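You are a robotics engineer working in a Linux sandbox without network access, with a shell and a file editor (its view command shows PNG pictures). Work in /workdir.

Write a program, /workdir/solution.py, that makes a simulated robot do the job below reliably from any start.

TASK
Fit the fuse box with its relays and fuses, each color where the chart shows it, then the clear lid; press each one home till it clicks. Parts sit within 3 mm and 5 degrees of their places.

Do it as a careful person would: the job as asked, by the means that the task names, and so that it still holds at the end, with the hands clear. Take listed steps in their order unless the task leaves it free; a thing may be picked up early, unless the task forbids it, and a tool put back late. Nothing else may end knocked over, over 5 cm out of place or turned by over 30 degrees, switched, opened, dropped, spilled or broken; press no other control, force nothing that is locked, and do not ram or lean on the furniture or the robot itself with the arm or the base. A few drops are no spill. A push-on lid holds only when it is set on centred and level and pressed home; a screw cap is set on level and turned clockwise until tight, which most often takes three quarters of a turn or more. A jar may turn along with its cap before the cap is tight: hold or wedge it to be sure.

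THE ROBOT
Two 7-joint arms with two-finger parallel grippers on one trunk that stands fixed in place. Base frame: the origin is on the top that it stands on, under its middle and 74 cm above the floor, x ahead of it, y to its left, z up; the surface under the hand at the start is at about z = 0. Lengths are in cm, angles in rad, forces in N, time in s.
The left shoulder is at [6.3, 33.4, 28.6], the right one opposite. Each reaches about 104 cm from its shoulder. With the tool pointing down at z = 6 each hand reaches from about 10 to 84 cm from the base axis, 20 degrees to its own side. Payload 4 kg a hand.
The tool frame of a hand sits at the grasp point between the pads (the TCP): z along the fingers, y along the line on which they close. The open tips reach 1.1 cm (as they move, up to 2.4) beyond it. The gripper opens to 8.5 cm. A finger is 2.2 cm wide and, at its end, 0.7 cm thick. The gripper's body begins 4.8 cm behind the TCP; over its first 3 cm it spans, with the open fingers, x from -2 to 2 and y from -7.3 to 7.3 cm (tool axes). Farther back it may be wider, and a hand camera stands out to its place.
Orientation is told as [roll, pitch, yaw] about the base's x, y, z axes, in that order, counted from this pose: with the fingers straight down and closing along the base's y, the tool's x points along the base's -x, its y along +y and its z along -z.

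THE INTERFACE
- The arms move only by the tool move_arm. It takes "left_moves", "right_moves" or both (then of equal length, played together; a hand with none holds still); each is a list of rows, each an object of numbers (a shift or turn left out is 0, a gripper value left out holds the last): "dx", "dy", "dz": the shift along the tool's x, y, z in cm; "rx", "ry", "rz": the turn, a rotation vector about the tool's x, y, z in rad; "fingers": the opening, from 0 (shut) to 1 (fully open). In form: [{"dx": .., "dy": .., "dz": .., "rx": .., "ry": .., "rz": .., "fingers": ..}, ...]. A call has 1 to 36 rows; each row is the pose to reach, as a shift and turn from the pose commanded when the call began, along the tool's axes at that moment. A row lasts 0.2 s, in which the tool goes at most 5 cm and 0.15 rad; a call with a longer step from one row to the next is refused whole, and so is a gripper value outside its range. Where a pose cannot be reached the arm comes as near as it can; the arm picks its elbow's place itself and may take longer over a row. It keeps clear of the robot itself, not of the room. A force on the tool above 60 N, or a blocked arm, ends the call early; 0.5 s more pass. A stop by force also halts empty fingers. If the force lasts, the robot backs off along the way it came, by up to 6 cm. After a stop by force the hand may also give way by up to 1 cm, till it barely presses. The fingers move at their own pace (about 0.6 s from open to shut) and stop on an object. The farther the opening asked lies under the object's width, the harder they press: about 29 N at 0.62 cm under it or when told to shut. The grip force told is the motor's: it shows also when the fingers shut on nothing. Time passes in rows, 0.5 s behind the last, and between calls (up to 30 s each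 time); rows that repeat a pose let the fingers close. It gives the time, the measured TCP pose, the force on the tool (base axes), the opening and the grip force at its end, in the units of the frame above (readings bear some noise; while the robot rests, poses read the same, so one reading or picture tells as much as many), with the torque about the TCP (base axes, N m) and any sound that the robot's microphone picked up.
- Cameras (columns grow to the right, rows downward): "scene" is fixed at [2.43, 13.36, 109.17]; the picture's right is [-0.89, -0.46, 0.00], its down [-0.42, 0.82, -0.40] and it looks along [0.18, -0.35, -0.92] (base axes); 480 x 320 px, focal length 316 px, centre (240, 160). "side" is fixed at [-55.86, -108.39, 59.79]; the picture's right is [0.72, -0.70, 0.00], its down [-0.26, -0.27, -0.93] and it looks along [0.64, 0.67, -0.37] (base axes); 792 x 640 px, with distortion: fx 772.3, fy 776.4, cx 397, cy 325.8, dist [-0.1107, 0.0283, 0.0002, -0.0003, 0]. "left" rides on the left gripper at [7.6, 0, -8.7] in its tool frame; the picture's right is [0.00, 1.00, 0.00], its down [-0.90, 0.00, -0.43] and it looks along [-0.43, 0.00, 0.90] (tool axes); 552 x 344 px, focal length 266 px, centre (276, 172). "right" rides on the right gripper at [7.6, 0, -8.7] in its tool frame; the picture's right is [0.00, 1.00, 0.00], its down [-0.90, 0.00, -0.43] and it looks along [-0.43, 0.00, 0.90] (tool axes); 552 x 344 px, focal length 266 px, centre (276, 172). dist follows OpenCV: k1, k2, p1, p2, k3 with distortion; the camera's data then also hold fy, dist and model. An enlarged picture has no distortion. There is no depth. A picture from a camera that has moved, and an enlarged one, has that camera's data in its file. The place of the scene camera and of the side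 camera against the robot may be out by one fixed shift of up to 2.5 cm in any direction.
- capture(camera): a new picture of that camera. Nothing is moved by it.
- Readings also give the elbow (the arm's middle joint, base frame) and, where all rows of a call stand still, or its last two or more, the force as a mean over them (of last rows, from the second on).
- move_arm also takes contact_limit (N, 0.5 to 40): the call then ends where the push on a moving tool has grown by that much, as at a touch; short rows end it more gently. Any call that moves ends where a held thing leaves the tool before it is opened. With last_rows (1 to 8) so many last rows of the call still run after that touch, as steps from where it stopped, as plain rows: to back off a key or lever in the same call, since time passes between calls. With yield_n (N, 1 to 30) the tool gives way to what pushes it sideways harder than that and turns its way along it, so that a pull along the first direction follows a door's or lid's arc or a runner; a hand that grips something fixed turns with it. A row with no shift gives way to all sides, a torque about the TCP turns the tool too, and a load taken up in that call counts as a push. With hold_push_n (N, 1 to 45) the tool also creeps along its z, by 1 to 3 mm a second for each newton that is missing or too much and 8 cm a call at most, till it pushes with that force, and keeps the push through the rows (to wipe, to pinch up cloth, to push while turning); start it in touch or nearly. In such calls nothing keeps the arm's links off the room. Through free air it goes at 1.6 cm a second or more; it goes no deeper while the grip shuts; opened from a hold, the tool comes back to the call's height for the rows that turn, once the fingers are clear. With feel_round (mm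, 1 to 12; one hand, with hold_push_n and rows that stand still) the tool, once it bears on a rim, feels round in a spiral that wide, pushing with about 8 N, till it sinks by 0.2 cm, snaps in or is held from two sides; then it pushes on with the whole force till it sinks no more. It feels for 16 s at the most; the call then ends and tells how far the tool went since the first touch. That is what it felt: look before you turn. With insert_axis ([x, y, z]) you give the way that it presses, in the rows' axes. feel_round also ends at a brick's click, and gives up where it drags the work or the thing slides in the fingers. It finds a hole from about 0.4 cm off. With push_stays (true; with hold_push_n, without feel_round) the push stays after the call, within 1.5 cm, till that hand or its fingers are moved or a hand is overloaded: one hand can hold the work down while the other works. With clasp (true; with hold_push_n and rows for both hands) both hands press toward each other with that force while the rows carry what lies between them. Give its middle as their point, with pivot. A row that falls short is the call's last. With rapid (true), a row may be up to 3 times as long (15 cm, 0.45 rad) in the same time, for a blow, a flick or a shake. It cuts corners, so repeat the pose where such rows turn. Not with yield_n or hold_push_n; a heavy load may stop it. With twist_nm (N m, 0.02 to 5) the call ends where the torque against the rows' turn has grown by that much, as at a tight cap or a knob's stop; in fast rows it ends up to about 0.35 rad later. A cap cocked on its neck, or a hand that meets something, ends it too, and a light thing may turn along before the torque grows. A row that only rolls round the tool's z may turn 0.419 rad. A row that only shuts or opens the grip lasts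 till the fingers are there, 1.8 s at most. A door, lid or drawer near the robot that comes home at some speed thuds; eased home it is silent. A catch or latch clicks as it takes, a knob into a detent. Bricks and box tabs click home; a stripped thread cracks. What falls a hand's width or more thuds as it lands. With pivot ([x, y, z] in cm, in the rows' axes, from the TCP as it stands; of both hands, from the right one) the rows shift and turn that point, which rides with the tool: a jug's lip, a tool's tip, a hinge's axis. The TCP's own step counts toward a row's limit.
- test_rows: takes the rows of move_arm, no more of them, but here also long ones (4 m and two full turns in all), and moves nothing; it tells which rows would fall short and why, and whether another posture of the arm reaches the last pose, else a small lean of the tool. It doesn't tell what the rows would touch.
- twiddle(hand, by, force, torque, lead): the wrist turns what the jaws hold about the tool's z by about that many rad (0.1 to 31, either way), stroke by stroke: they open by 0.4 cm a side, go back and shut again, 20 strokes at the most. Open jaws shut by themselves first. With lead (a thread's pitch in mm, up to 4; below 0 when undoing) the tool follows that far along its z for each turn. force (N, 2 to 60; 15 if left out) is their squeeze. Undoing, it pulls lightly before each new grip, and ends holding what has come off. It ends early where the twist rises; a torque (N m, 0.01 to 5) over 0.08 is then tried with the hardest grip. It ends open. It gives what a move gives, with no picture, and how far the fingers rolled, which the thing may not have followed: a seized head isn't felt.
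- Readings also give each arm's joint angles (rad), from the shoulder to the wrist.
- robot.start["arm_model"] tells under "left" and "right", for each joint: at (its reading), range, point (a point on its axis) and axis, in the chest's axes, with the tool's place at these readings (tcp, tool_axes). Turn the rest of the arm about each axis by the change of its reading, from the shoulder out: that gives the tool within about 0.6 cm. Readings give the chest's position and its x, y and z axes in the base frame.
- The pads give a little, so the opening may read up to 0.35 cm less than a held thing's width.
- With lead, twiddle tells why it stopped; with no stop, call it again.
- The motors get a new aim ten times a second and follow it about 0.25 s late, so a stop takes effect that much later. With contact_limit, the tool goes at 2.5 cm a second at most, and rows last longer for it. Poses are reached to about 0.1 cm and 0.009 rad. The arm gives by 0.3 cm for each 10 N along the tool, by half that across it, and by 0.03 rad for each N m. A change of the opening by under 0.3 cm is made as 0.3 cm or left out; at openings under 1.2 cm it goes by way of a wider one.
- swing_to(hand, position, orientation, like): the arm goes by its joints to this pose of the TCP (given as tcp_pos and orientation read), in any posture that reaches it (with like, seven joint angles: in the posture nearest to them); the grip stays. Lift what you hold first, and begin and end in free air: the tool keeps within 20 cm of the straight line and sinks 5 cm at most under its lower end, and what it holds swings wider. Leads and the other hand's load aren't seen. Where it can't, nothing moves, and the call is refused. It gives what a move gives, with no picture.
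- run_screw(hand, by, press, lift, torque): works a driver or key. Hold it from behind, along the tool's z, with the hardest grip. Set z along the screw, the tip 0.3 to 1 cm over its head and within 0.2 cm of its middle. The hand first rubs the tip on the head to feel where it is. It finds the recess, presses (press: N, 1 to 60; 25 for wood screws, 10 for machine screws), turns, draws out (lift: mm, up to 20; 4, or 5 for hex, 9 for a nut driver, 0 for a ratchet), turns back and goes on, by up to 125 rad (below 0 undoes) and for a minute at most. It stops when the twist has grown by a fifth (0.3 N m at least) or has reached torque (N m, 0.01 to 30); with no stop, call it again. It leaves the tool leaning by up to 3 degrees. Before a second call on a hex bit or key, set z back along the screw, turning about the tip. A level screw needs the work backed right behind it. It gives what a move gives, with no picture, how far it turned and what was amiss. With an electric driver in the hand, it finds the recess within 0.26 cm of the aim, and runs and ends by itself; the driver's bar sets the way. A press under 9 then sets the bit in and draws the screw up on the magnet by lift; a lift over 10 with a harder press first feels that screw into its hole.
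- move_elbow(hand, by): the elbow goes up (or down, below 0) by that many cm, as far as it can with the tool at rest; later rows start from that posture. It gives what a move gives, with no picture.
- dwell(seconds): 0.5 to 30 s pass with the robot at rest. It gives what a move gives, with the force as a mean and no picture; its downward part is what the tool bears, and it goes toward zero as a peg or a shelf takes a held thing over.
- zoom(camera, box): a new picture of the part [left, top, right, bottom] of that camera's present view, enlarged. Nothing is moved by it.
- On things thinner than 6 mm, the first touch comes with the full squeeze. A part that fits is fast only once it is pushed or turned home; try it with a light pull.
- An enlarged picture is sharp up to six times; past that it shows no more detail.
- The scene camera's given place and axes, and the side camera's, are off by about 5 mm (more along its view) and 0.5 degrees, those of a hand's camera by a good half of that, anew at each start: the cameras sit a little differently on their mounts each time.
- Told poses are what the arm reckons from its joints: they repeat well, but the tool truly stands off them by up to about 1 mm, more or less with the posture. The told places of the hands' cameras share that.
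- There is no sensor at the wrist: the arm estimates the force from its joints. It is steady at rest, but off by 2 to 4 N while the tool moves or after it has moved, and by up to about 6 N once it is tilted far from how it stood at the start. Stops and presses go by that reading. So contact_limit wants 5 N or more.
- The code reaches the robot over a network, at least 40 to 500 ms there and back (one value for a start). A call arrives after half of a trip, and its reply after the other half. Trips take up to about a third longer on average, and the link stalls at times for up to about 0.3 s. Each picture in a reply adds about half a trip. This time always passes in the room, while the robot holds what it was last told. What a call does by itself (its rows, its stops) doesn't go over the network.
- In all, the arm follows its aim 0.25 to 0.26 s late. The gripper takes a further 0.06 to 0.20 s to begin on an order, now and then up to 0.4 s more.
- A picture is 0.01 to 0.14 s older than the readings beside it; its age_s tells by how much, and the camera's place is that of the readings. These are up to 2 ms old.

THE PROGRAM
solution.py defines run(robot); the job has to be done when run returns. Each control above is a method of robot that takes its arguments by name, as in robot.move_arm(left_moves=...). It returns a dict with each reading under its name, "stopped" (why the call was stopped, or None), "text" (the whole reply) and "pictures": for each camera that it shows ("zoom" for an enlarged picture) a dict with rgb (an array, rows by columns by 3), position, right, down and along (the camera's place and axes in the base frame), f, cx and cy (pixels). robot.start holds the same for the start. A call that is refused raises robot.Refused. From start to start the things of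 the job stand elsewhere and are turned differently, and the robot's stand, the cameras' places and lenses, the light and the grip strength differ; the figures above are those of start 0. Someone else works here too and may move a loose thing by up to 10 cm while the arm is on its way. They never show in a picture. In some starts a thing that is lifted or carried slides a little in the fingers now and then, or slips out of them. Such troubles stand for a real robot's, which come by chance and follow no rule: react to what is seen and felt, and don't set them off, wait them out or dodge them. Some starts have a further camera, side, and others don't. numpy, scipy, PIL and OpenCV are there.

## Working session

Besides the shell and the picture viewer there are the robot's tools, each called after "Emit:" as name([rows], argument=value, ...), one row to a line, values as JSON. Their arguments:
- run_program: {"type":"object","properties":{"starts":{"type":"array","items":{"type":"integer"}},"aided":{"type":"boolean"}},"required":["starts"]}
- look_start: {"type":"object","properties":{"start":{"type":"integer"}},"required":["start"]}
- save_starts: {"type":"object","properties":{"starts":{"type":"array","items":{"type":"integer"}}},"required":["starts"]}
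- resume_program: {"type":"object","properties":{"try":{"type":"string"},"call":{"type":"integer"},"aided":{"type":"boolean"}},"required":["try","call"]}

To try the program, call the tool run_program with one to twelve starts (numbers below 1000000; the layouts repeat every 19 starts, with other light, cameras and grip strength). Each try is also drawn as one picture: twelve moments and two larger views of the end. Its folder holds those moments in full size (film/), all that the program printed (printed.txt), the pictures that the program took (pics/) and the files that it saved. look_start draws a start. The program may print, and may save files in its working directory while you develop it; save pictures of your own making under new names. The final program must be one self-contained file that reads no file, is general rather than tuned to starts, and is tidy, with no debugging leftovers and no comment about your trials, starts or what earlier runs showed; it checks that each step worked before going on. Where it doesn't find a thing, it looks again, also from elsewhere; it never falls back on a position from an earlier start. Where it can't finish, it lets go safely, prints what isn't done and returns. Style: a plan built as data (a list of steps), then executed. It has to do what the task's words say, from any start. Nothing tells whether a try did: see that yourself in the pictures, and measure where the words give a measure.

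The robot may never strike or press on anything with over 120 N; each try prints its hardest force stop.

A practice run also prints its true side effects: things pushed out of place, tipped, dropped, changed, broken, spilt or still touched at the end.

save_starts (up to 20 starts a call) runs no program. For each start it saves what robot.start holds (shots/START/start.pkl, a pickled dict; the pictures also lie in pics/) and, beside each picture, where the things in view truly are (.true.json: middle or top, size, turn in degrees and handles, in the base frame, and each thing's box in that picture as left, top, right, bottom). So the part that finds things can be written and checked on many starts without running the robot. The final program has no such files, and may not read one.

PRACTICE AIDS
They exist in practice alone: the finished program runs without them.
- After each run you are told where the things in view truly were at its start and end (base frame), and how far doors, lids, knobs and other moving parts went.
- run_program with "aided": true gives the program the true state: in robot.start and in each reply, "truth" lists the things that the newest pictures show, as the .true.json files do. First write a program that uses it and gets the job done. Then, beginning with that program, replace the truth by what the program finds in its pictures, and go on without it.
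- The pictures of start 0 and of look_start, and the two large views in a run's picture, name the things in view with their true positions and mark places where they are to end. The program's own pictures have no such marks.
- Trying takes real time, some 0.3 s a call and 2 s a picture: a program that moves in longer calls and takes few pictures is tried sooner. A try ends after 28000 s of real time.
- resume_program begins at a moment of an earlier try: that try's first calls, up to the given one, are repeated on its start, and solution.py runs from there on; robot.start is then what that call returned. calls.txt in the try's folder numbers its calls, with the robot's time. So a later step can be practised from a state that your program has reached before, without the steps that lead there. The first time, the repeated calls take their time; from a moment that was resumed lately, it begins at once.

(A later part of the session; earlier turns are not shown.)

Emit:
run_program(starts=[130,131,132,133,134,135,136,137,138,139,140,141], aided=false)

```text
start 130: the program ran to its end; ended at 1889 s after 748 calls; force stops 0; side effects: none; picture: runs/033_start130/film.png
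truly, at the start (base frame, cm): green fuse middle [12.4, -8.4, 0.7], turned 60.0 degrees; pink fuse middle [0.8, -26.5, 0.7], turned 30.0 degrees; red fuse middle [25.8, -52.8, 0.7], turned 123.0 degrees; blue fuse middle [15.6, -31.0, 0.7], turned -5.0 degrees; yellow fuse middle [13.0, -36.6, 0.7], turned -34.0 degrees; blue fuse middle [24.0, -34.9, 0.7], turned -145.0 degrees; pink fuse middle [32.7, -25.1, 0.7], turned 82.0 degrees; yellow fuse middle [36.5, -11.5, 0.7], turned 37.0 degrees; red fuse middle [26.7, -47.4, 0.7], turned -178.0 degrees; green fuse middle [13.5, -21.7, 0.7], turned 12.0 degrees; gray relay middle [18.4, 17.1, 1.2], turned -164.0 degrees; orange relay middle [20.1, 39.5, 1.2], turned -1.0 degrees; white relay middle [3.9, 15.7, 1.2], turned 3.0 degrees; gray relay middle [12.0, -15.7, 1.2], turned -86.0 degrees; clear lid middle [40.4, 24.3, 2.9], turned 149.0 degrees; fuse chart middle [58.5, -12.3, 13.3], turned -104.0 degrees
truly, at the end (base frame, cm): green fuse middle [23.8, -0.8, 4.2], turned -90.0 degrees; pink fuse middle [19.4, -4.4, 4.2], turned -90.0 degrees; red fuse middle [19.4, -11.6, 4.2], turned -90.0 degrees; blue fuse middle [23.8, -11.6, 4.2], turned -90.0 degrees; yellow fuse middle [19.4, -8.0, 4.2], turned -90.0 degrees; blue fuse middle [19.4, -0.8, 4.2], turned -90.0 degrees; pink fuse middle [23.8, -4.4, 4.2], turned -90.0 degrees; yellow fuse middle [23.8, -15.2, 4.2], turned -90.0 degrees; red fuse middle [23.8, -8.0, 4.2], turned -90.0 degrees; green fuse middle [19.4, -15.2, 4.2], turned -90.0 degrees; gray relay middle [28.5, -15.2, 4.8], turned -90.0 degrees; orange relay middle [28.5, -5.6, 4.9], turned -90.0 degrees; white relay middle [28.5, -10.4, 4.8], turned -90.0 degrees; gray relay middle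 [28.5, -0.8, 4.8], turned -90.0 degrees; clear lid middle [24.0, -8.0, 6.2], turned 90.0 degrees
All parts and the lid have clicked home.

start 131: the program ran to its end; ended at 1889 s after 847 calls; force stops 0; side effects: none; picture: runs/033_start131/film.png
truly, at the start (base frame, cm): green fuse middle [45.1, -39.6, 0.7], turned 176.0 degrees; pink fuse middle [35.3, -16.3, 0.7], turned -137.0 degrees; red fuse middle [22.3, 17.3, 0.7], turned -29.0 degrees; blue fuse middle [36.9, -25.2, 0.7], turned -16.0 degrees; yellow fuse middle [37.4, -11.1, 0.7], turned -162.0 degrees; blue fuse middle [30.5, -25.7, 0.7], turned 125.0 degrees; pink fuse middle [15.9, -33.8, 0.7], turned 143.0 degrees; yellow fuse middle [22.3, -27.9, 0.7], turned -120.0 degrees; red fuse middle [44.5, -3.3, 0.7], turned -21.0 degrees; green fuse middle [11.7, -5.5, 0.7], turned 149.0 degrees; gray relay middle [8.6, 23.8, 1.2], turned -129.0 degrees; orange relay middle [19.0, -6.1, 1.2], turned 7.0 degrees; white relay middle [32.8, 49.1, 1.2], turned 134.0 degrees; gray relay middle [39.4, -1.7, 1.2], turned -50.0 degrees; clear lid middle [45.0, 27.2, 2.9], turned -122.0 degrees; fuse chart middle [62.4, -11.1, 13.3], turned -74.0 degrees
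truly, at the end (base frame, cm): green fuse middle [24.4, -5.2, 4.2], turned -89.0 degrees; pink fuse middle [28.8, 5.6, 4.2], turned -90.0 degrees; red fuse middle [28.8, 2.0, 4.2], turned -91.0 degrees; blue fuse middle [24.4, 9.2, 4.2], turned -90.0 degrees; yellow fuse middle [28.8, -5.2, 4.2], turned -90.0 degrees; blue fuse middle [28.8, -1.6, 4.2], turned -90.0 degrees; pink fuse middle [24.4, 5.6, 4.2], turned -90.0 degrees; yellow fuse middle [24.4, 2.0, 4.2], turned -90.0 degrees; red fuse middle [24.4, -1.6, 4.2], turned -90.0 degrees; green fuse middle [28.8, 9.2, 4.2], turned -89.0 degrees; gray relay middle [33.5, -5.2, 4.8], turned -90.0 degrees; orange relay middle [33.5, 4.4, 4.8], turned -90.0 degrees; white relay middle [33.5, -0.4, 4.8], turned -90.0 degrees; gray relay middle [33.5, 9.2, 4.9], turned -90.0 degrees; clear lid middle [29.0, 2.0, 6.2], turned -90.0 degrees
fit socket 1: the fingers did not close on the gray relay
fit socket 3: the white relay is not as it was
fit socket 3: the white relay is not as it was
fit socket 4: the fingers did not close on the gray relay
fit socket 4: the gray relay is not where it was
All parts and the lid have clicked home.

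start 132: the program ran to its end; ended at 2164 s after 993 calls; force stops 0; side effects: none; picture: runs/033_start132/film.png
truly, at the start (base frame, cm): green fuse middle [31.7, -25.6, 0.7], turned -28.0 degrees; pink fuse middle [27.4, -10.3, 0.7], turned 4.0 degrees; red fuse middle [17.2, 20.9, 0.7], turned -33.0 degrees; blue fuse middle [24.5, -33.5, 0.7], turned -100.0 degrees; yellow fuse middle [38.7, 3.9, 0.7], turned -53.0 degrees; blue fuse middle [21.8, -9.1, 0.7], turned 138.0 degrees; pink fuse middle [45.0, -2.4, 0.7], turned -96.0 degrees; yellow fuse middle [46.3, 2.9, 0.7], turned -18.0 degrees; red fuse middle [40.6, 9.2, 0.7], turned 16.0 degrees; green fuse middle [21.0, -26.2, 0.7], turned 22.0 degrees; gray relay middle [20.3, 49.1, 1.2], turned 92.0 degrees; orange relay middle [16.6, 42.9, 1.2], turned 85.0 degrees; white relay middle [20.2, 28.5, 1.2], turned -157.0 degrees; gray relay middle [27.4, 52.9, 1.2], turned -117.0 degrees; clear lid middle [36.7, 31.6, 2.9], turned -106.0 degrees; fuse chart middle [60.2, 3.3, 13.3], turned -92.0 degrees
truly, at the end (base frame, cm): green fuse middle [28.8, 14.2, 4.2], turned -90.0 degrees; pink fuse middle [28.8, 10.6, 4.2], turned -90.0 degrees; red fuse middle [24.4, 3.4, 4.2], turned -91.0 degrees; blue fuse middle [24.4, 14.2, 4.2], turned -90.0 degrees; yellow fuse middle [28.8, -0.2, 4.2], turned -90.0 degrees; blue fuse middle [28.8, 3.4, 4.2], turned -91.0 degrees; pink fuse middle [24.4, 10.6, 4.2], turned -90.0 degrees; yellow fuse middle [24.4, 7.0, 4.2], turned -90.0 degrees; red fuse middle [28.8, 7.0, 4.2], turned -90.0 degrees; green fuse middle [24.4, -0.2, 4.2], turned -90.0 degrees; gray relay middle [33.5, 14.2, 4.8], turned -90.0 degrees; orange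 relay middle [33.5, 9.4, 4.8], turned -90.0 degrees; white relay middle [33.5, 4.6, 4.8], turned -90.0 degrees; gray relay middle [33.5, -0.2, 4.8], turned -90.0 degrees; clear lid middle [29.0, 7.0, 6.2], turned -90.0 degrees
fit socket 3: the fingers did not close on the white relay
fit socket 3: the white relay is not where it was
fit socket 3: the left hand did not get there: stopped in row 5 (left hand): the held thing left the tool; the commanded pose is now the measured one
fit socket 7: the right hand did not get there: stopped (right hand): the held thing left the tool; the commanded pose is now the measured one
fit socket 10: the left hand did not get there: stopped (left hand): the held thing left the tool; the commanded pose is now the measured one
fit the lid: the left hand did not get there: stopped in row 4 (left hand): the held thing left the tool; the commanded pose is now the measured one
All parts and the lid have clicked home.

start 133: the program ran to its end; ended at 1856 s after 824 calls; force stops 0; side effects: none; picture: runs/033_start133/film.png
truly, at the start (base frame, cm): green fuse middle [32.4, -30.2, 0.7], turned 127.0 degrees; pink fuse middle [36.0, -22.3, 0.7], turned 175.0 degrees; red fuse middle [19.4, -8.3, 0.7], turned 96.0 degrees; blue fuse middle [16.9, -57.3, 0.7], turned -128.0 degrees; yellow fuse middle [14.9, -0.5, 0.7], turned 38.0 degrees; blue fuse middle [44.5, -45.3, 0.7], turned 147.0 degrees; pink fuse middle [19.2, -27.3, 0.7], turned -5.0 degrees; yellow fuse middle [34.5, -42.2, 0.7], turned -2.0 degrees; red fuse middle [39.7, -11.1, 0.7], turned -45.0 degrees; green fuse middle [45.0, -17.7, 0.7], turned -94.0 degrees; gray relay middle [15.7, 4.9, 1.2], turned -90.0 degrees; orange relay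 middle [11.6, -14.3, 1.2], turned -142.0 degrees; white relay middle [18.9, 13.4, 1.2], turned 20.0 degrees; gray relay middle [41.9, 2.4, 1.2], turned -59.0 degrees; clear lid middle [35.7, 22.1, 2.9], turned -107.0 degrees; fuse chart middle [60.1, -12.9, 13.3], turned -94.0 degrees
truly, at the end (base frame, cm): green fuse middle [24.4, -15.2, 4.2], turned -90.0 degrees; pink fuse middle [28.8, -4.4, 4.2], turned -90.0 degrees; red fuse middle [28.8, -8.0, 4.2], turned -90.0 degrees; blue fuse middle [24.4, -0.8, 4.2], turned -90.0 degrees; yellow fuse middle [28.8, -15.2, 4.2], turned -90.0 degrees; blue fuse middle [28.8, -11.6, 4.2], turned -90.0 degrees; pink fuse middle [24.4, -4.4, 4.2], turned -90.0 degrees; yellow fuse middle [24.4, -8.0, 4.2], turned -90.0 degrees; red fuse middle [24.4, -11.6, 4.2], turned -90.0 degrees; green fuse middle [28.8, -0.8, 4.2], turned -90.0 degrees; gray relay middle [33.5, -15.2, 4.8], turned -90.0 degrees; orange relay middle [33.5, -5.6, 4.8], turned -90.0 degrees; white relay middle [33.5, -10.4, 4.8], turned -90.0 degrees; gray relay middle [33.5, -0.8, 4.8], turned -90.0 degrees; clear lid middle [29.0, -8.0, 6.2], turned -90.0 degrees
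measure the box with the left hand: the print on the box is not to be made out
All parts and the lid have clicked home.

start 134: the program ran to its end; ended at 2167 s after 921 calls; force stops 0; side effects: none; picture: runs/033_start134/film.png
truly, at the start (base frame, cm): green fuse middle [24.0, -48.6, 0.7], turned -20.0 degrees; pink fuse middle [2.3, -21.5, 0.7], turned -64.0 degrees; red fuse middle [28.9, -27.5, 0.7], turned 75.0 degrees; blue fuse middle [40.5, -47.6, 0.7], turned 118.0 degrees; yellow fuse middle [14.7, -20.4, 0.7], turned -116.0 degrees; blue fuse middle [32.8, -34.9, 0.7], turned 170.0 degrees; pink fuse middle [19.6, -36.4, 0.7], turned 43.0 degrees; yellow fuse middle [34.7, -10.7, 0.7], turned 177.0 degrees; red fuse middle [20.9, -41.7, 0.7], turned -61.0 degrees; green fuse middle [31.0, -54.9, 0.7], turned 69.0 degrees; gray relay middle [2.3, 17.6, 1.2], turned 20.0 degrees; orange relay middle [12.1, -15.2, 1.2], turned -30.0 degrees; white relay middle [17.0, 21.9, 1.2], turned 124.0 degrees; gray relay middle [7.1, 8.0, 1.2], turned -105.0 degrees; clear lid middle [39.6, 17.2, 2.9], turned -95.0 degrees; fuse chart middle [48.2, -17.8, 13.3], turned -93.0 degrees
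truly, at the end (base frame, cm): green fuse middle [23.8, -0.8, 4.2], turned -91.0 degrees; pink fuse middle [23.8, -4.4, 4.2], turned -91.0 degrees; red fuse middle [23.8, -8.0, 4.2], turned -90.0 degrees; blue fuse middle [19.4, -0.8, 4.2], turned -90.0 degrees; yellow fuse middle [19.4, -8.0, 4.2], turned -90.0 degrees; blue fuse middle [23.8, -11.6, 4.2], turned -90.0 degrees; pink fuse middle [19.4, -4.4, 4.2], turned -90.0 degrees; yellow fuse middle [23.8, -15.2, 4.2], turned -90.0 degrees; red fuse middle [19.4, -11.6, 4.2], turned -90.0 degrees; green fuse middle [19.4, -15.2, 4.2], turned -90.0 degrees; gray relay middle [28.5, -15.2, 4.8], turned -90.0 degrees; orange relay middle [28.5, -5.6, 4.8], turned -90.0 degrees; white relay middle [28.5, -10.3, 4.9], turned -90.0 degrees; gray relay middle [28.5, -0.8, 4.8], turned -90.0 degrees; clear lid middle [24.0, -8.0, 6.2], turned 90.0 degrees
fit socket 2: the right hand did not get there: stopped in row 10 (right hand): the held thing left the tool; the commanded pose is now the measured one
fit socket 5: the fingers did not close on the green fuse
fit socket 5: the green fuse is not where it was
fit socket 11: the right hand did not get there: stopped (right hand): the held thing left the tool; the commanded pose is now the measured one
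fit socket 14: the right hand did not get there: stopped in row 5 (right hand): the held thing left the tool; the commanded pose is now the measured one
All parts and the lid have clicked home.

start 135: the program ran to its end; ended at 3145 s after 1356 calls; force stops 0; side effects: none; picture: runs/033_start135/film.png
truly, at the start (base frame, cm): green fuse middle [28.4, -20.7, 0.7], turned -114.0 degrees; pink fuse middle [31.7, -2.0, 0.7], turned 110.0 degrees; red fuse middle [1.8, -23.5, 0.7], turned -37.0 degrees; blue fuse middle [21.6, -20.9, 0.7], turned -23.0 degrees; yellow fuse middle [29.8, 27.9, 0.7], turned 55.0 degrees; blue fuse middle [13.3, 0.2, 0.7], turned 152.0 degrees; pink fuse middle [33.1, 11.7, 0.7], turned -83.0 degrees; yellow fuse middle [26.2, -7.1, 0.7], turned 169.0 degrees; red fuse middle [9.3, 5.3, 0.7], turned 157.0 degrees; green fuse middle [5.0, -7.5, 0.7], turned -30.0 degrees; gray relay middle [23.4, 36.1, 1.2], turned -16.0 degrees; orange relay middle [6.7, 50.1, 1.2], turned 42.0 degrees; white relay middle [32.3, 35.5, 1.2], turned -101.0 degrees; gray relay middle [7.0, 11.2, 1.2], turned 166.0 degrees; clear lid middle [40.4, 53.1, 2.9], turned 57.0 degrees; fuse chart middle [51.1, 11.0, 13.3], turned -84.0 degrees
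truly, at the end (base frame, cm): green fuse middle [14.4, 9.8, 4.2], turned -90.0 degrees; pink fuse middle [14.4, 20.6, 4.2], turned -90.0 degrees; red fuse middle [14.4, 13.4, 4.2], turned -90.0 degrees; blue fuse middle [14.4, 24.2, 4.2], turned -90.0 degrees; yellow fuse middle [18.8, 9.8, 4.2], turned -90.0 degrees; blue fuse middle [18.8, 13.4, 4.2], turned -90.0 degrees; pink fuse middle [18.8, 20.6, 4.2], turned -90.0 degrees; yellow fuse middle [14.4, 17.0, 4.2], turned -90.0 degrees; red fuse middle [18.8, 17.0, 4.2], turned -90.0 degrees; green fuse middle [18.8, 24.2, 4.2], turned -90.0 degrees; gray relay middle [23.5, 9.8, 4.8], turned -90.0 degrees; orange relay middle [23.5, 19.4, 4.8], turned -90.0 degrees; white relay middle [23.5, 14.6, 4.8], turned -90.0 degrees; gray relay middle [23.5, 24.2, 4.8], turned -90.0 degrees; clear lid middle [19.0, 17.0, 6.2], turned -90.0 degrees
fit socket 1: the right hand did not get there: stopped (right hand): the held thing left the tool; the commanded pose is now the measured one
fit socket 1: the fingers met something above the gray relay
fit socket 1: the fingers did not close on the gray relay
fit socket 1: the gray relay is not where it was
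fit socket 4: the right hand did not get there: stopped (right hand): the held thing left the tool; the commanded pose is now the measured one
fit socket 4: the gray relay is not to be made out
fit socket 4: the gray relay is a fitted one
fit socket 5: the right hand did not get there: stopped (right hand): the held thing left the tool; the commanded pose is now the measured one
fit socket 10: the right hand did not get there: stopped (right hand): the held thing left the tool; the commanded pose is now the measured one
All parts and the lid have clicked home.

start 136: the program ran to its end; ended at 1767 s after 776 calls; force stops 0; side effects: none; picture: runs/033_start136/film.png
truly, at the start (base frame, cm): green fuse middle [29.0, 22.5, 0.7], turned -57.0 degrees; pink fuse middle [33.6, 8.5, 0.7], turned 22.0 degrees; red fuse middle [10.2, 5.5, 0.7], turned 149.0 degrees; blue fuse middle [12.0, 22.5, 0.7], turned -121.0 degrees; yellow fuse middle [43.4, -4.4, 0.7], turned 114.0 degrees; blue fuse middle [67.9, 12.7, 0.7], turned 153.0 degrees; pink fuse middle [11.6, -2.7, 0.7], turned -152.0 degrees; yellow fuse middle [29.2, 10.6, 0.7], turned 37.0 degrees; red fuse middle [38.4, 24.2, 0.7], turned -114.0 degrees; green fuse middle [17.8, -2.1, 0.7], turned 113.0 degrees; gray relay middle [66.9, -0.9, 1.2], turned 62.0 degrees; orange relay middle [74.7, 15.6, 1.2], turned -85.0 degrees; white relay middle [72.8, 28.6, 1.2], turned -161.0 degrees; gray relay middle [53.8, -3.7, 1.2], turned 79.0 degrees; clear lid middle [82.4, -14.2, 2.9], turned -101.0 degrees; fuse chart middle [46.8, -21.1, 13.3], turned 180.0 degrees
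truly, at the end (base frame, cm): green fuse middle [59.2, 6.2, 4.2], turned 180.0 degrees; pink fuse middle [55.6, 6.2, 4.2], turned 179.0 degrees; red fuse middle [48.4, 10.6, 4.2], turned -180.0 degrees; blue fuse middle [59.2, 10.6, 4.2], turned -180.0 degrees; yellow fuse middle [44.8, 6.2, 4.2], turned 180.0 degrees; blue fuse middle [48.4, 6.2, 4.2], turned 180.0 degrees; pink fuse middle [55.6, 10.6, 4.2], turned -180.0 degrees; yellow fuse middle [52.0, 10.6, 4.2], turned -180.0 degrees; red fuse middle [52.0, 6.2, 4.2], turned -180.0 degrees; green fuse middle [44.8, 10.6, 4.2], turned 180.0 degrees; gray relay middle [44.8, 1.5, 4.8], turned -180.0 degrees; orange relay middle [54.4, 1.5, 4.8], turned 180.0 degrees; white relay middle [49.6, 1.5, 4.8], turned -180.0 degrees; gray relay middle [59.2, 1.5, 4.8], turned 180.0 degrees; clear lid middle [52.0, 6.0, 6.2], turned 0.0 degrees
fit socket 2: the fingers did not close on the orange relay
fit socket 2: the orange relay is not where it was
All parts and the lid have clicked home.

start 137: the program ran to its end; ended at 2024 s after 777 calls; force stops 0; side effects: none; picture: runs/033_start137/film.png
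truly, at the start (base frame, cm): green fuse middle [16.0, 16.9, 0.7], turned 54.0 degrees; pink fuse middle [26.0, -3.8, 0.7], turned 96.0 degrees; red fuse middle [14.3, 6.8, 0.7], turned -2.0 degrees; blue fuse middle [39.4, -16.1, 0.7], turned -16.0 degrees; yellow fuse middle [23.3, 12.5, 0.7], turned -110.0 degrees; blue fuse middle [39.1, 4.8, 0.7], turned -50.0 degrees; pink fuse middle [40.3, 10.2, 0.7], turned 110.0 degrees; yellow fuse middle [18.5, 10.6, 0.7], turned 92.0 degrees; red fuse middle [34.0, -6.3, 0.7], turned 48.0 degrees; green fuse middle [28.6, -21.5, 0.7], turned 86.0 degrees; gray relay middle [22.7, 49.6, 1.2], turned 125.0 degrees; orange relay middle [12.4, 64.5, 1.2], turned 141.0 degrees; white relay middle [16.8, 27.0, 1.2], turned 34.0 degrees; gray relay middle [25.8, 61.6, 1.2], turned -53.0 degrees; clear lid middle [50.3, 61.1, 2.9], turned -124.0 degrees; fuse chart middle [58.7, 22.7, 13.3], turned -88.0 degrees
truly, at the end (base frame, cm): green fuse middle [28.8, 34.2, 4.2], turned -90.0 degrees; pink fuse middle [24.4, 30.6, 4.2], turned -90.0 degrees; red fuse middle [28.8, 27.0, 4.2], turned -90.0 degrees; blue fuse middle [24.4, 34.2, 4.2], turned -90.0 degrees; yellow fuse middle [28.8, 19.8, 4.2], turned -90.0 degrees; blue fuse middle [28.8, 23.4, 4.2], turned -90.0 degrees; pink fuse middle [28.8, 30.6, 4.2], turned -90.0 degrees; yellow fuse middle [24.4, 27.0, 4.2], turned -90.0 degrees; red fuse middle [24.4, 23.4, 4.2], turned -90.0 degrees; green fuse middle [24.4, 19.8, 4.2], turned -90.0 degrees; gray relay middle [33.5, 34.2, 4.8], turned -90.0 degrees; orange relay middle [33.5, 29.4, 4.8], turned -90.0 degrees; white relay middle [33.5, 24.6, 4.8], turned -90.0 degrees; gray relay middle [33.5, 19.8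, 4.8], turned -90.0 degrees; clear lid middle [29.0, 27.0, 6.2], turned 90.0 degrees; cork gasket middle [24.0, -68.0, 1.8], turned -90.0 degrees
fit socket 2: the fingers did not close on the orange relay
fit socket 2: the orange relay is not where it was
All parts and the lid have clicked home.

start 138: the program ran to its end; ended at 1858 s after 735 calls; force stops 0; side effects: none; picture: runs/033_start138/film.png
truly, at the start (base frame, cm): green fuse middle [14.0, 6.9, 0.7], turned -70.0 degrees; pink fuse middle [38.8, 12.8, 0.7], turned -61.0 degrees; red fuse middle [33.7, 12.7, 0.7], turned 171.0 degrees; blue fuse middle [15.0, -7.9, 0.7], turned 144.0 degrees; yellow fuse middle [15.7, 0.2, 0.7], turned 100.0 degrees; blue fuse middle [34.9, 1.6, 0.7], turned 25.0 degrees; pink fuse middle [52.2, 15.7, 0.7], turned -97.0 degrees; yellow fuse middle [34.4, -11.7, 0.7], turned 86.0 degrees; red fuse middle [62.1, 17.8, 0.7], turned 84.0 degrees; green fuse middle [26.3, 3.7, 0.7], turned -38.0 degrees; gray relay middle [61.2, 32.4, 1.2], turned -101.0 degrees; orange relay middle [88.1, 12.5, 1.2], turned 178.0 degrees; white relay middle [90.1, -5.6, 1.2], turned 122.0 degrees; gray relay middle [89.5, 19.9, 1.2], turned 31.0 degrees; clear lid middle [76.3, 2.2, 2.9], turned -93.0 degrees; fuse chart middle [46.2, -28.6, 13.3], turned 168.0 degrees
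truly, at the end (base frame, cm): green fuse middle [44.8, 10.6, 4.2], turned -179.0 degrees; pink fuse middle [55.6, 10.6, 4.2], turned -180.0 degrees; red fuse middle [48.4, 10.6, 4.2], turned -180.0 degrees; blue fuse middle [59.2, 10.6, 4.2], turned 180.0 degrees; yellow fuse middle [52.0, 10.6, 4.2], turned 180.0 degrees; blue fuse middle [48.4, 6.2, 4.2], turned -180.0 degrees; pink fuse middle [55.6, 6.2, 4.2], turned -180.0 degrees; yellow fuse middle [44.8, 6.2, 4.2], turned 180.0 degrees; red fuse middle [52.0, 6.2, 4.2], turned -180.0 degrees; green fuse middle [59.2, 6.2, 4.2], turned -180.0 degrees; gray relay middle [59.2, 1.5, 4.8], turned 180.0 degrees; orange relay middle [54.5, 1.5, 4.9], turned -180.0 degrees; white relay middle [49.6, 1.5, 4.8], turned -180.0 degrees; gray relay middle [44.8, 1.5, 4.8], turned -180.0 degrees; clear lid middle [52.0, 6.0, 6.2], turned -180.0 degrees
fit socket 10: the blue fuse is not where it was
All parts and the lid have clicked home.

start 139: the program ran to its end; ended at 1892 s after 814 calls; force stops 0; side effects: none; picture: runs/033_start139/film.png
truly, at the start (base frame, cm): green fuse middle [15.7, -11.3, 0.7], turned 131.0 degrees; pink fuse middle [26.0, -14.7, 0.7], turned -15.0 degrees; red fuse middle [4.3, -9.5, 0.7], turned -83.0 degrees; blue fuse middle [22.1, -26.9, 0.7], turned -170.0 degrees; yellow fuse middle [25.0, -19.5, 0.7], turned 65.0 degrees; blue fuse middle [7.2, 12.0, 0.7], turned -69.0 degrees; pink fuse middle [31.3, -33.9, 0.7], turned -166.0 degrees; yellow fuse middle [-1.5, -11.1, 0.7], turned -118.0 degrees; red fuse middle [36.2, 0.1, 0.7], turned -179.0 degrees; green fuse middle [33.1, -17.6, 0.7], turned -148.0 degrees; gray relay middle [32.1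, 16.6, 1.2], turned 60.0 degrees; orange relay middle [13.9, 11.5, 1.2], turned 98.0 degrees; white relay middle [6.5, 20.0, 1.2], turned -15.0 degrees; gray relay middle [13.7, 2.7, 1.2], turned -16.0 degrees; clear lid middle [43.0, 33.5, 2.9], turned 144.0 degrees; fuse chart middle [54.5, -9.0, 13.3], turned -76.0 degrees
truly, at the end (base frame, cm): green fuse middle [23.8, 9.2, 4.2], turned -90.0 degrees; pink fuse middle [23.8, 5.6, 4.2], turned -90.0 degrees; red fuse middle [19.4, -1.6, 4.2], turned -90.0 degrees; blue fuse middle [19.4, 9.2, 4.2], turned -90.0 degrees; yellow fuse middle [23.8, -5.2, 4.2], turned -90.0 degrees; blue fuse middle [23.8, -1.6, 4.2], turned -91.0 degrees; pink fuse middle [19.4, 5.6, 4.2], turned -90.0 degrees; yellow fuse middle [19.4, 2.0, 4.2], turned -90.0 degrees; red fuse middle [23.8, 2.0, 4.2], turned -90.0 degrees; green fuse middle [19.4, -5.2, 4.2], turned -90.0 degrees; gray relay middle [28.5, -5.2, 4.8], turned -90.0 degrees; orange relay middle [28.5, 4.4, 4.8], turned -90.0 degrees; white relay middle [28.5, -0.4, 4.8], turned -90.0 degrees; gray relay middle [28.5, 9.2, 4.8], turned -90.0 degrees; clear lid middle [24.0, 2.0, 6.2], turned 90.0 degrees
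fit socket 3: the fingers did not close on the white relay
fit socket 3: the white relay is not where it was
All parts and the lid have clicked home.

start 140: the program ran to its end; ended at 2147 s after 853 calls; force stops 0; side effects: none; picture: runs/033_start140/film.png
truly, at the start (base frame, cm): green fuse middle [20.8, -52.0, 0.7], turned 83.0 degrees; pink fuse middle [32.2, -27.6, 0.7], turned 6.0 degrees; red fuse middle [27.7, -37.3, 0.7], turned -61.0 degrees; blue fuse middle [23.6, -30.3, 0.7], turned 96.0 degrees; yellow fuse middle [37.1, -30.7, 0.7], turned -84.0 degrees; blue fuse middle [7.2, -46.3, 0.7], turned 99.0 degrees; pink fuse middle [39.6, -45.9, 0.7], turned -27.0 degrees; yellow fuse middle [6.3, -17.6, 0.7], turned 3.0 degrees; red fuse middle [14.7, -40.0, 0.7], turned -61.0 degrees; green fuse middle [17.7, -21.8, 0.7], turned 100.0 degrees; gray relay middle [32.8, 8.6, 1.2], turned -127.0 degrees; orange relay middle [39.4, -10.5, 1.2], turned -137.0 degrees; white relay middle [36.6, -0.7, 1.2], turned 144.0 degrees; gray relay middle [3.1, 10.1, 1.2], turned -15.0 degrees; clear lid middle [48.7, 26.4, 2.9], turned 11.0 degrees; fuse chart middle [57.9, -13.9, 13.3], turned -104.0 degrees
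truly, at the end (base frame, cm): green fuse middle [19.4, -15.2, 4.2], turned -90.0 degrees; pink fuse middle [23.8, -4.4, 4.2], turned -90.0 degrees; red fuse middle [23.8, -8.0, 4.2], turned -90.0 degrees; blue fuse middle [23.8, -11.6, 4.2], turned -90.0 degrees; yellow fuse middle [19.4, -8.0, 4.2], turned -90.0 degrees; blue fuse middle [19.4, -0.8, 4.2], turned -90.0 degrees; pink fuse middle [19.4, -4.4, 4.2], turned -90.0 degrees; yellow fuse middle [23.8, -15.2, 4.2], turned -90.0 degrees; red fuse middle [19.4, -11.6, 4.2], turned -90.0 degrees; green fuse middle [23.8, -0.8, 4.2], turned -90.0 degrees; gray relay middle [28.5, -0.8, 4.8], turned -90.0 degrees; orange relay middle [28.5, -5.6, 4.8], turned -90.0 degrees; white relay middle [28.5, -10.4, 4.8], turned -90.0 degrees; gray relay middle [28.5, -15.2, 4.8], turned -90.0 degrees; clear lid middle [24.0, -8.0, 6.2], turned -90.0 degrees
fit socket 11: the fingers did not close on the pink fuse
fit socket 11: the pink fuse is not where it was
fit socket 11: the left hand did not get there: stopped in row 10 (left hand): the held thing left the tool; the commanded pose is now the measured one
fit the lid: the left hand did not get there: stopped in row 7 (left hand): the held thing left the tool; the commanded pose is now the measured one
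All parts and the lid have clicked home.

start 141: the program ran to its end; ended at 1827 s after 820 calls; force stops 0; side effects: none; picture: runs/033_start141/film.png
truly, at the start (base frame, cm): green fuse middle [37.2, 30.6, 0.7], turned 176.0 degrees; pink fuse middle [29.3, -8.3, 0.7], turned 58.0 degrees; red fuse middle [1.0, 7.7, 0.7], turned 74.0 degrees; blue fuse middle [46.2, -7.6, 0.7], turned -84.0 degrees; yellow fuse middle [64.1, -3.1, 0.7], turned 90.0 degrees; blue fuse middle [36.6, -0.6, 0.7], turned -113.0 degrees; pink fuse middle [49.2, 22.2, 0.7], turned -139.0 degrees; yellow fuse middle [53.5, 27.9, 0.7], turned -179.0 degrees; red fuse middle [31.2, 11.8, 0.7], turned 138.0 degrees; green fuse middle [32.3, 5.5, 0.7], turned -80.0 degrees; gray relay middle [91.2, 17.3, 1.2], turned -176.0 degrees; orange relay middle [52.4, -8.5, 1.2], turned 84.0 degrees; white relay middle [57.8, 23.1, 1.2], turned 14.0 degrees; gray relay middle [74.8, 7.0, 1.2], turned -119.0 degrees; clear lid middle [82.3, -9.5, 2.9], turned -38.0 degrees; fuse chart middle [40.8, -27.0, 13.3], turned -178.0 degrees
truly, at the end (base frame, cm): green fuse middle [44.8, 10.6, 4.2], turned 180.0 degrees; pink fuse middle [55.6, 10.6, 4.2], turned 180.0 degrees; red fuse middle [48.4, 10.6, 4.2], turned -180.0 degrees; blue fuse middle [48.4, 6.2, 4.2], turned 180.0 degrees; yellow fuse middle [44.8, 6.2, 4.2], turned -180.0 degrees; blue fuse middle [59.2, 10.6, 4.2], turned -180.0 degrees; pink fuse middle [55.6, 6.2, 4.2], turned -180.0 degrees; yellow fuse middle [52.0, 10.6, 4.2], turned 180.0 degrees; red fuse middle [52.0, 6.2, 4.2], turned -180.0 degrees; green fuse middle [59.2, 6.2, 4.2], turned 179.0 degrees; gray relay middle [44.8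, 1.5, 4.8], turned 180.0 degrees; orange relay middle [54.4, 1.5, 4.8], turned -180.0 degrees; white relay middle [49.6, 1.5, 4.8], turned -180.0 degrees; gray relay middle [59.2, 1.5, 4.8], turned 180.0 degrees; clear lid middle [52.0, 6.0, 6.2], turned 0.0 degrees; fuse chart middle [40.8, -27.0, 13.3], turned -178.0 degrees
fit socket 2: the fingers did not close on the orange relay
fit socket 2: the orange relay is not where it was
fit socket 9: the left hand did not get there: stopped (left hand): the held thing left the tool; the commanded pose is now the measured one
fit socket 13: the red fuse is not where it was
fit socket 13: the left hand did not get there: it fell short
All parts and the lid have clicked home.
```

View /workdir/runs/033_start135/film.png

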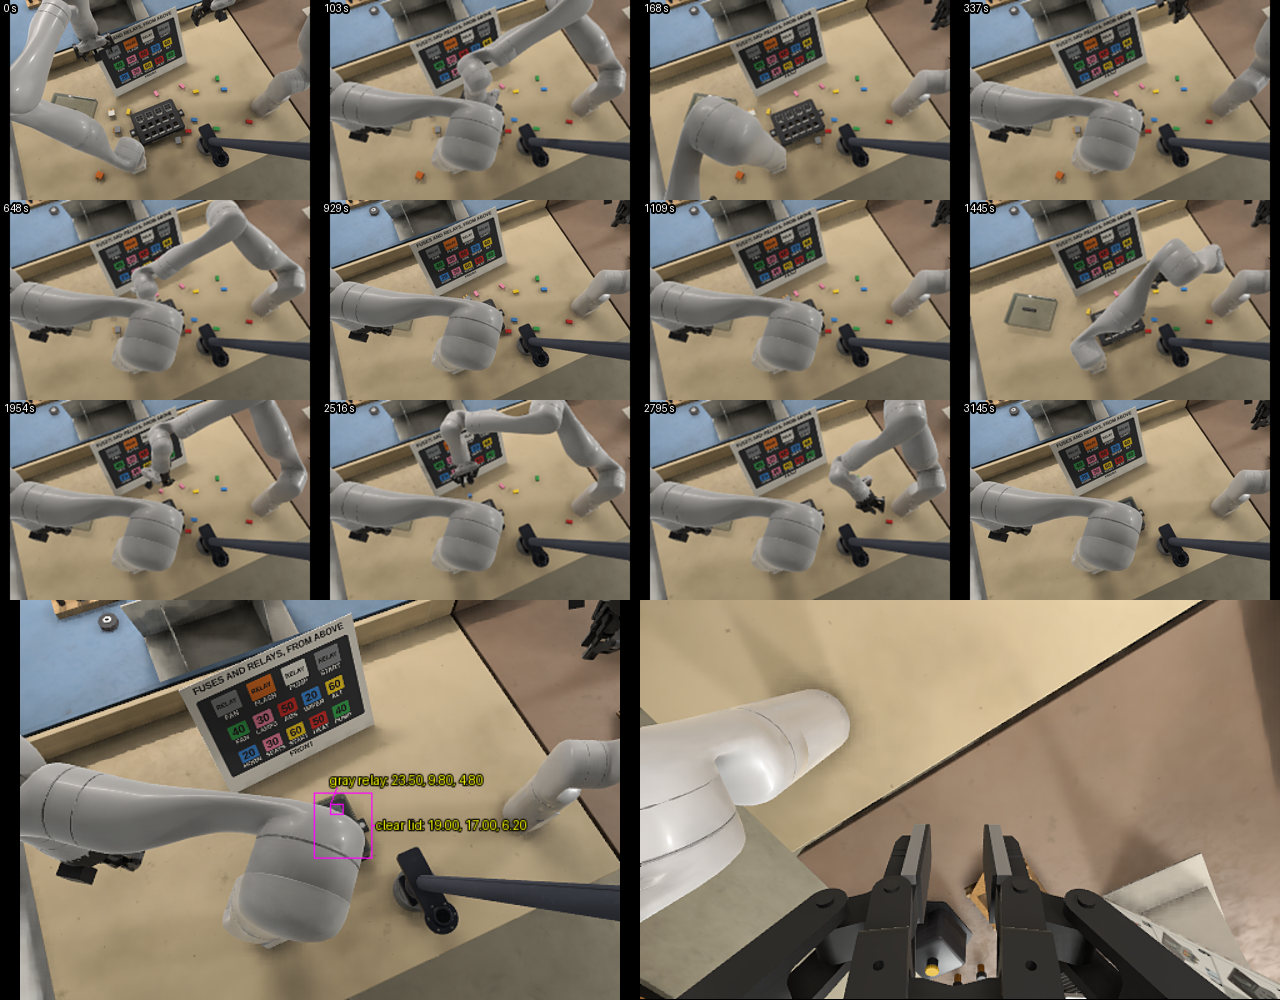

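View /workdir/runs/033_start141/film.png

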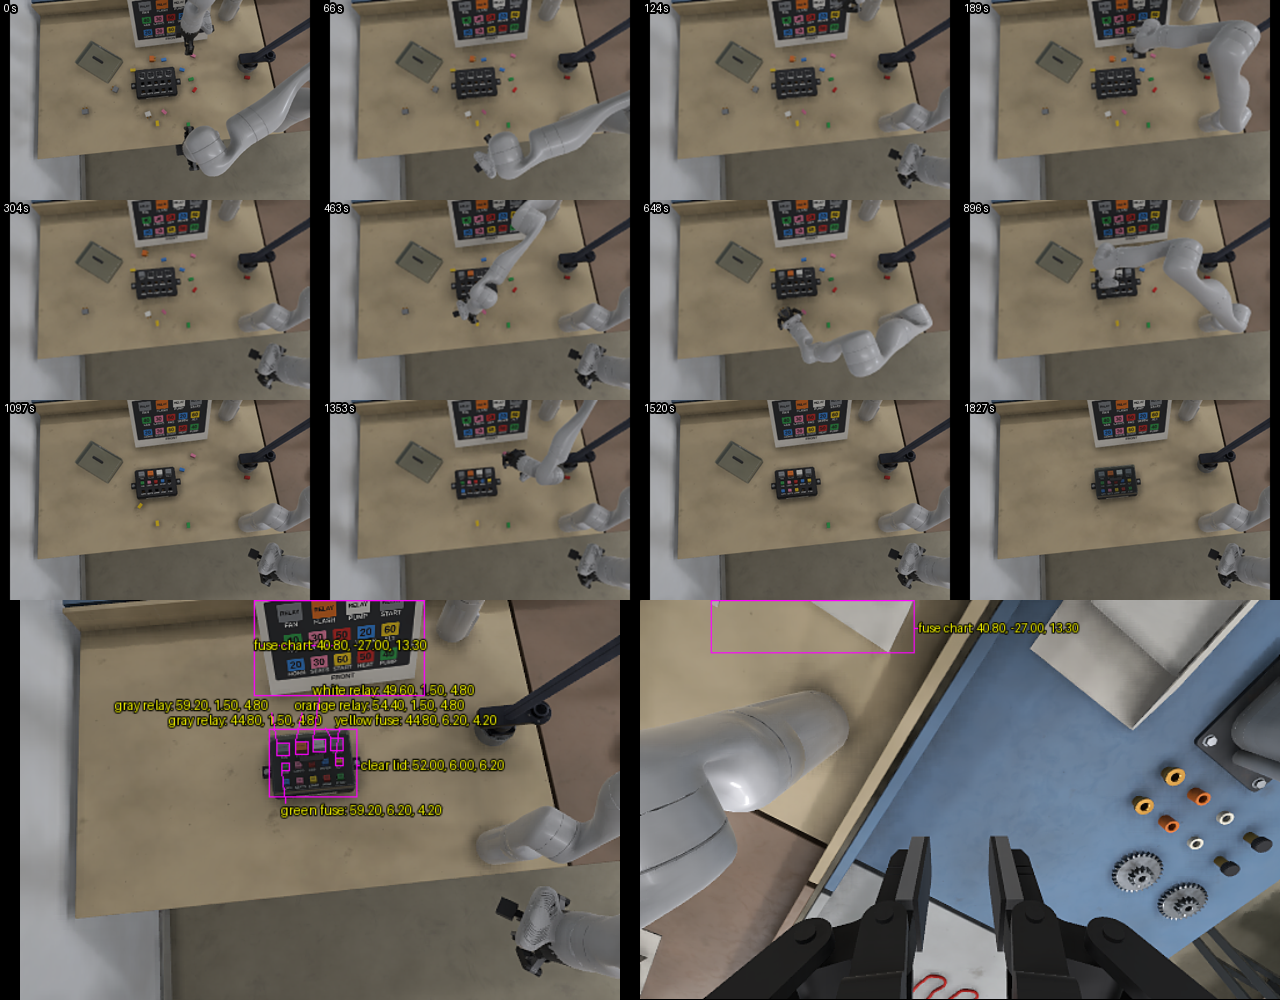

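```bash
cd /workdir; cp solution.py solution_final3.py; rm -rf src_final3; cp -r src src_final3; grep -c 'held thing left' runs/033_*/printed.txt; grep -c 'did not close' runs/033_*/printed.txt; grep -n -i -E 'short|stopped|thud' runs/033_start141/calls.txt | head -20; head -5 runs/033_start141/calls.txt
```

```text
runs/033_start130/printed.txt:0
runs/033_start131/printed.txt:0
runs/033_start132/printed.txt:4
runs/033_start133/printed.txt:0
runs/033_start134/printed.txt:3
runs/033_start135/printed.txt:4
runs/033_start136/printed.txt:0
runs/033_start137/printed.txt:0
runs/033_start138/printed.txt:0
runs/033_start139/printed.txt:0
runs/033_start140/printed.txt:2
runs/033_start141/printed.txt:1
runs/033_start130/printed.txt:0
runs/033_start131/printed.txt:2
runs/033_start132/printed.txt:1
runs/033_start133/printed.txt:0
runs/033_start134/printed.txt:1
runs/033_start135/printed.txt:1
runs/033_start136/printed.txt:1
runs/033_start137/printed.txt:1
runs/033_start138/printed.txt:0
runs/033_start139/printed.txt:1
runs/033_start140/printed.txt:1
runs/033_start141/printed.txt:1
1 1.4 s move_arm
2 2.7 s move_arm
3 9.8 s swing_to
4 16.6 s swing_to
5 20.5 s swing_to
```

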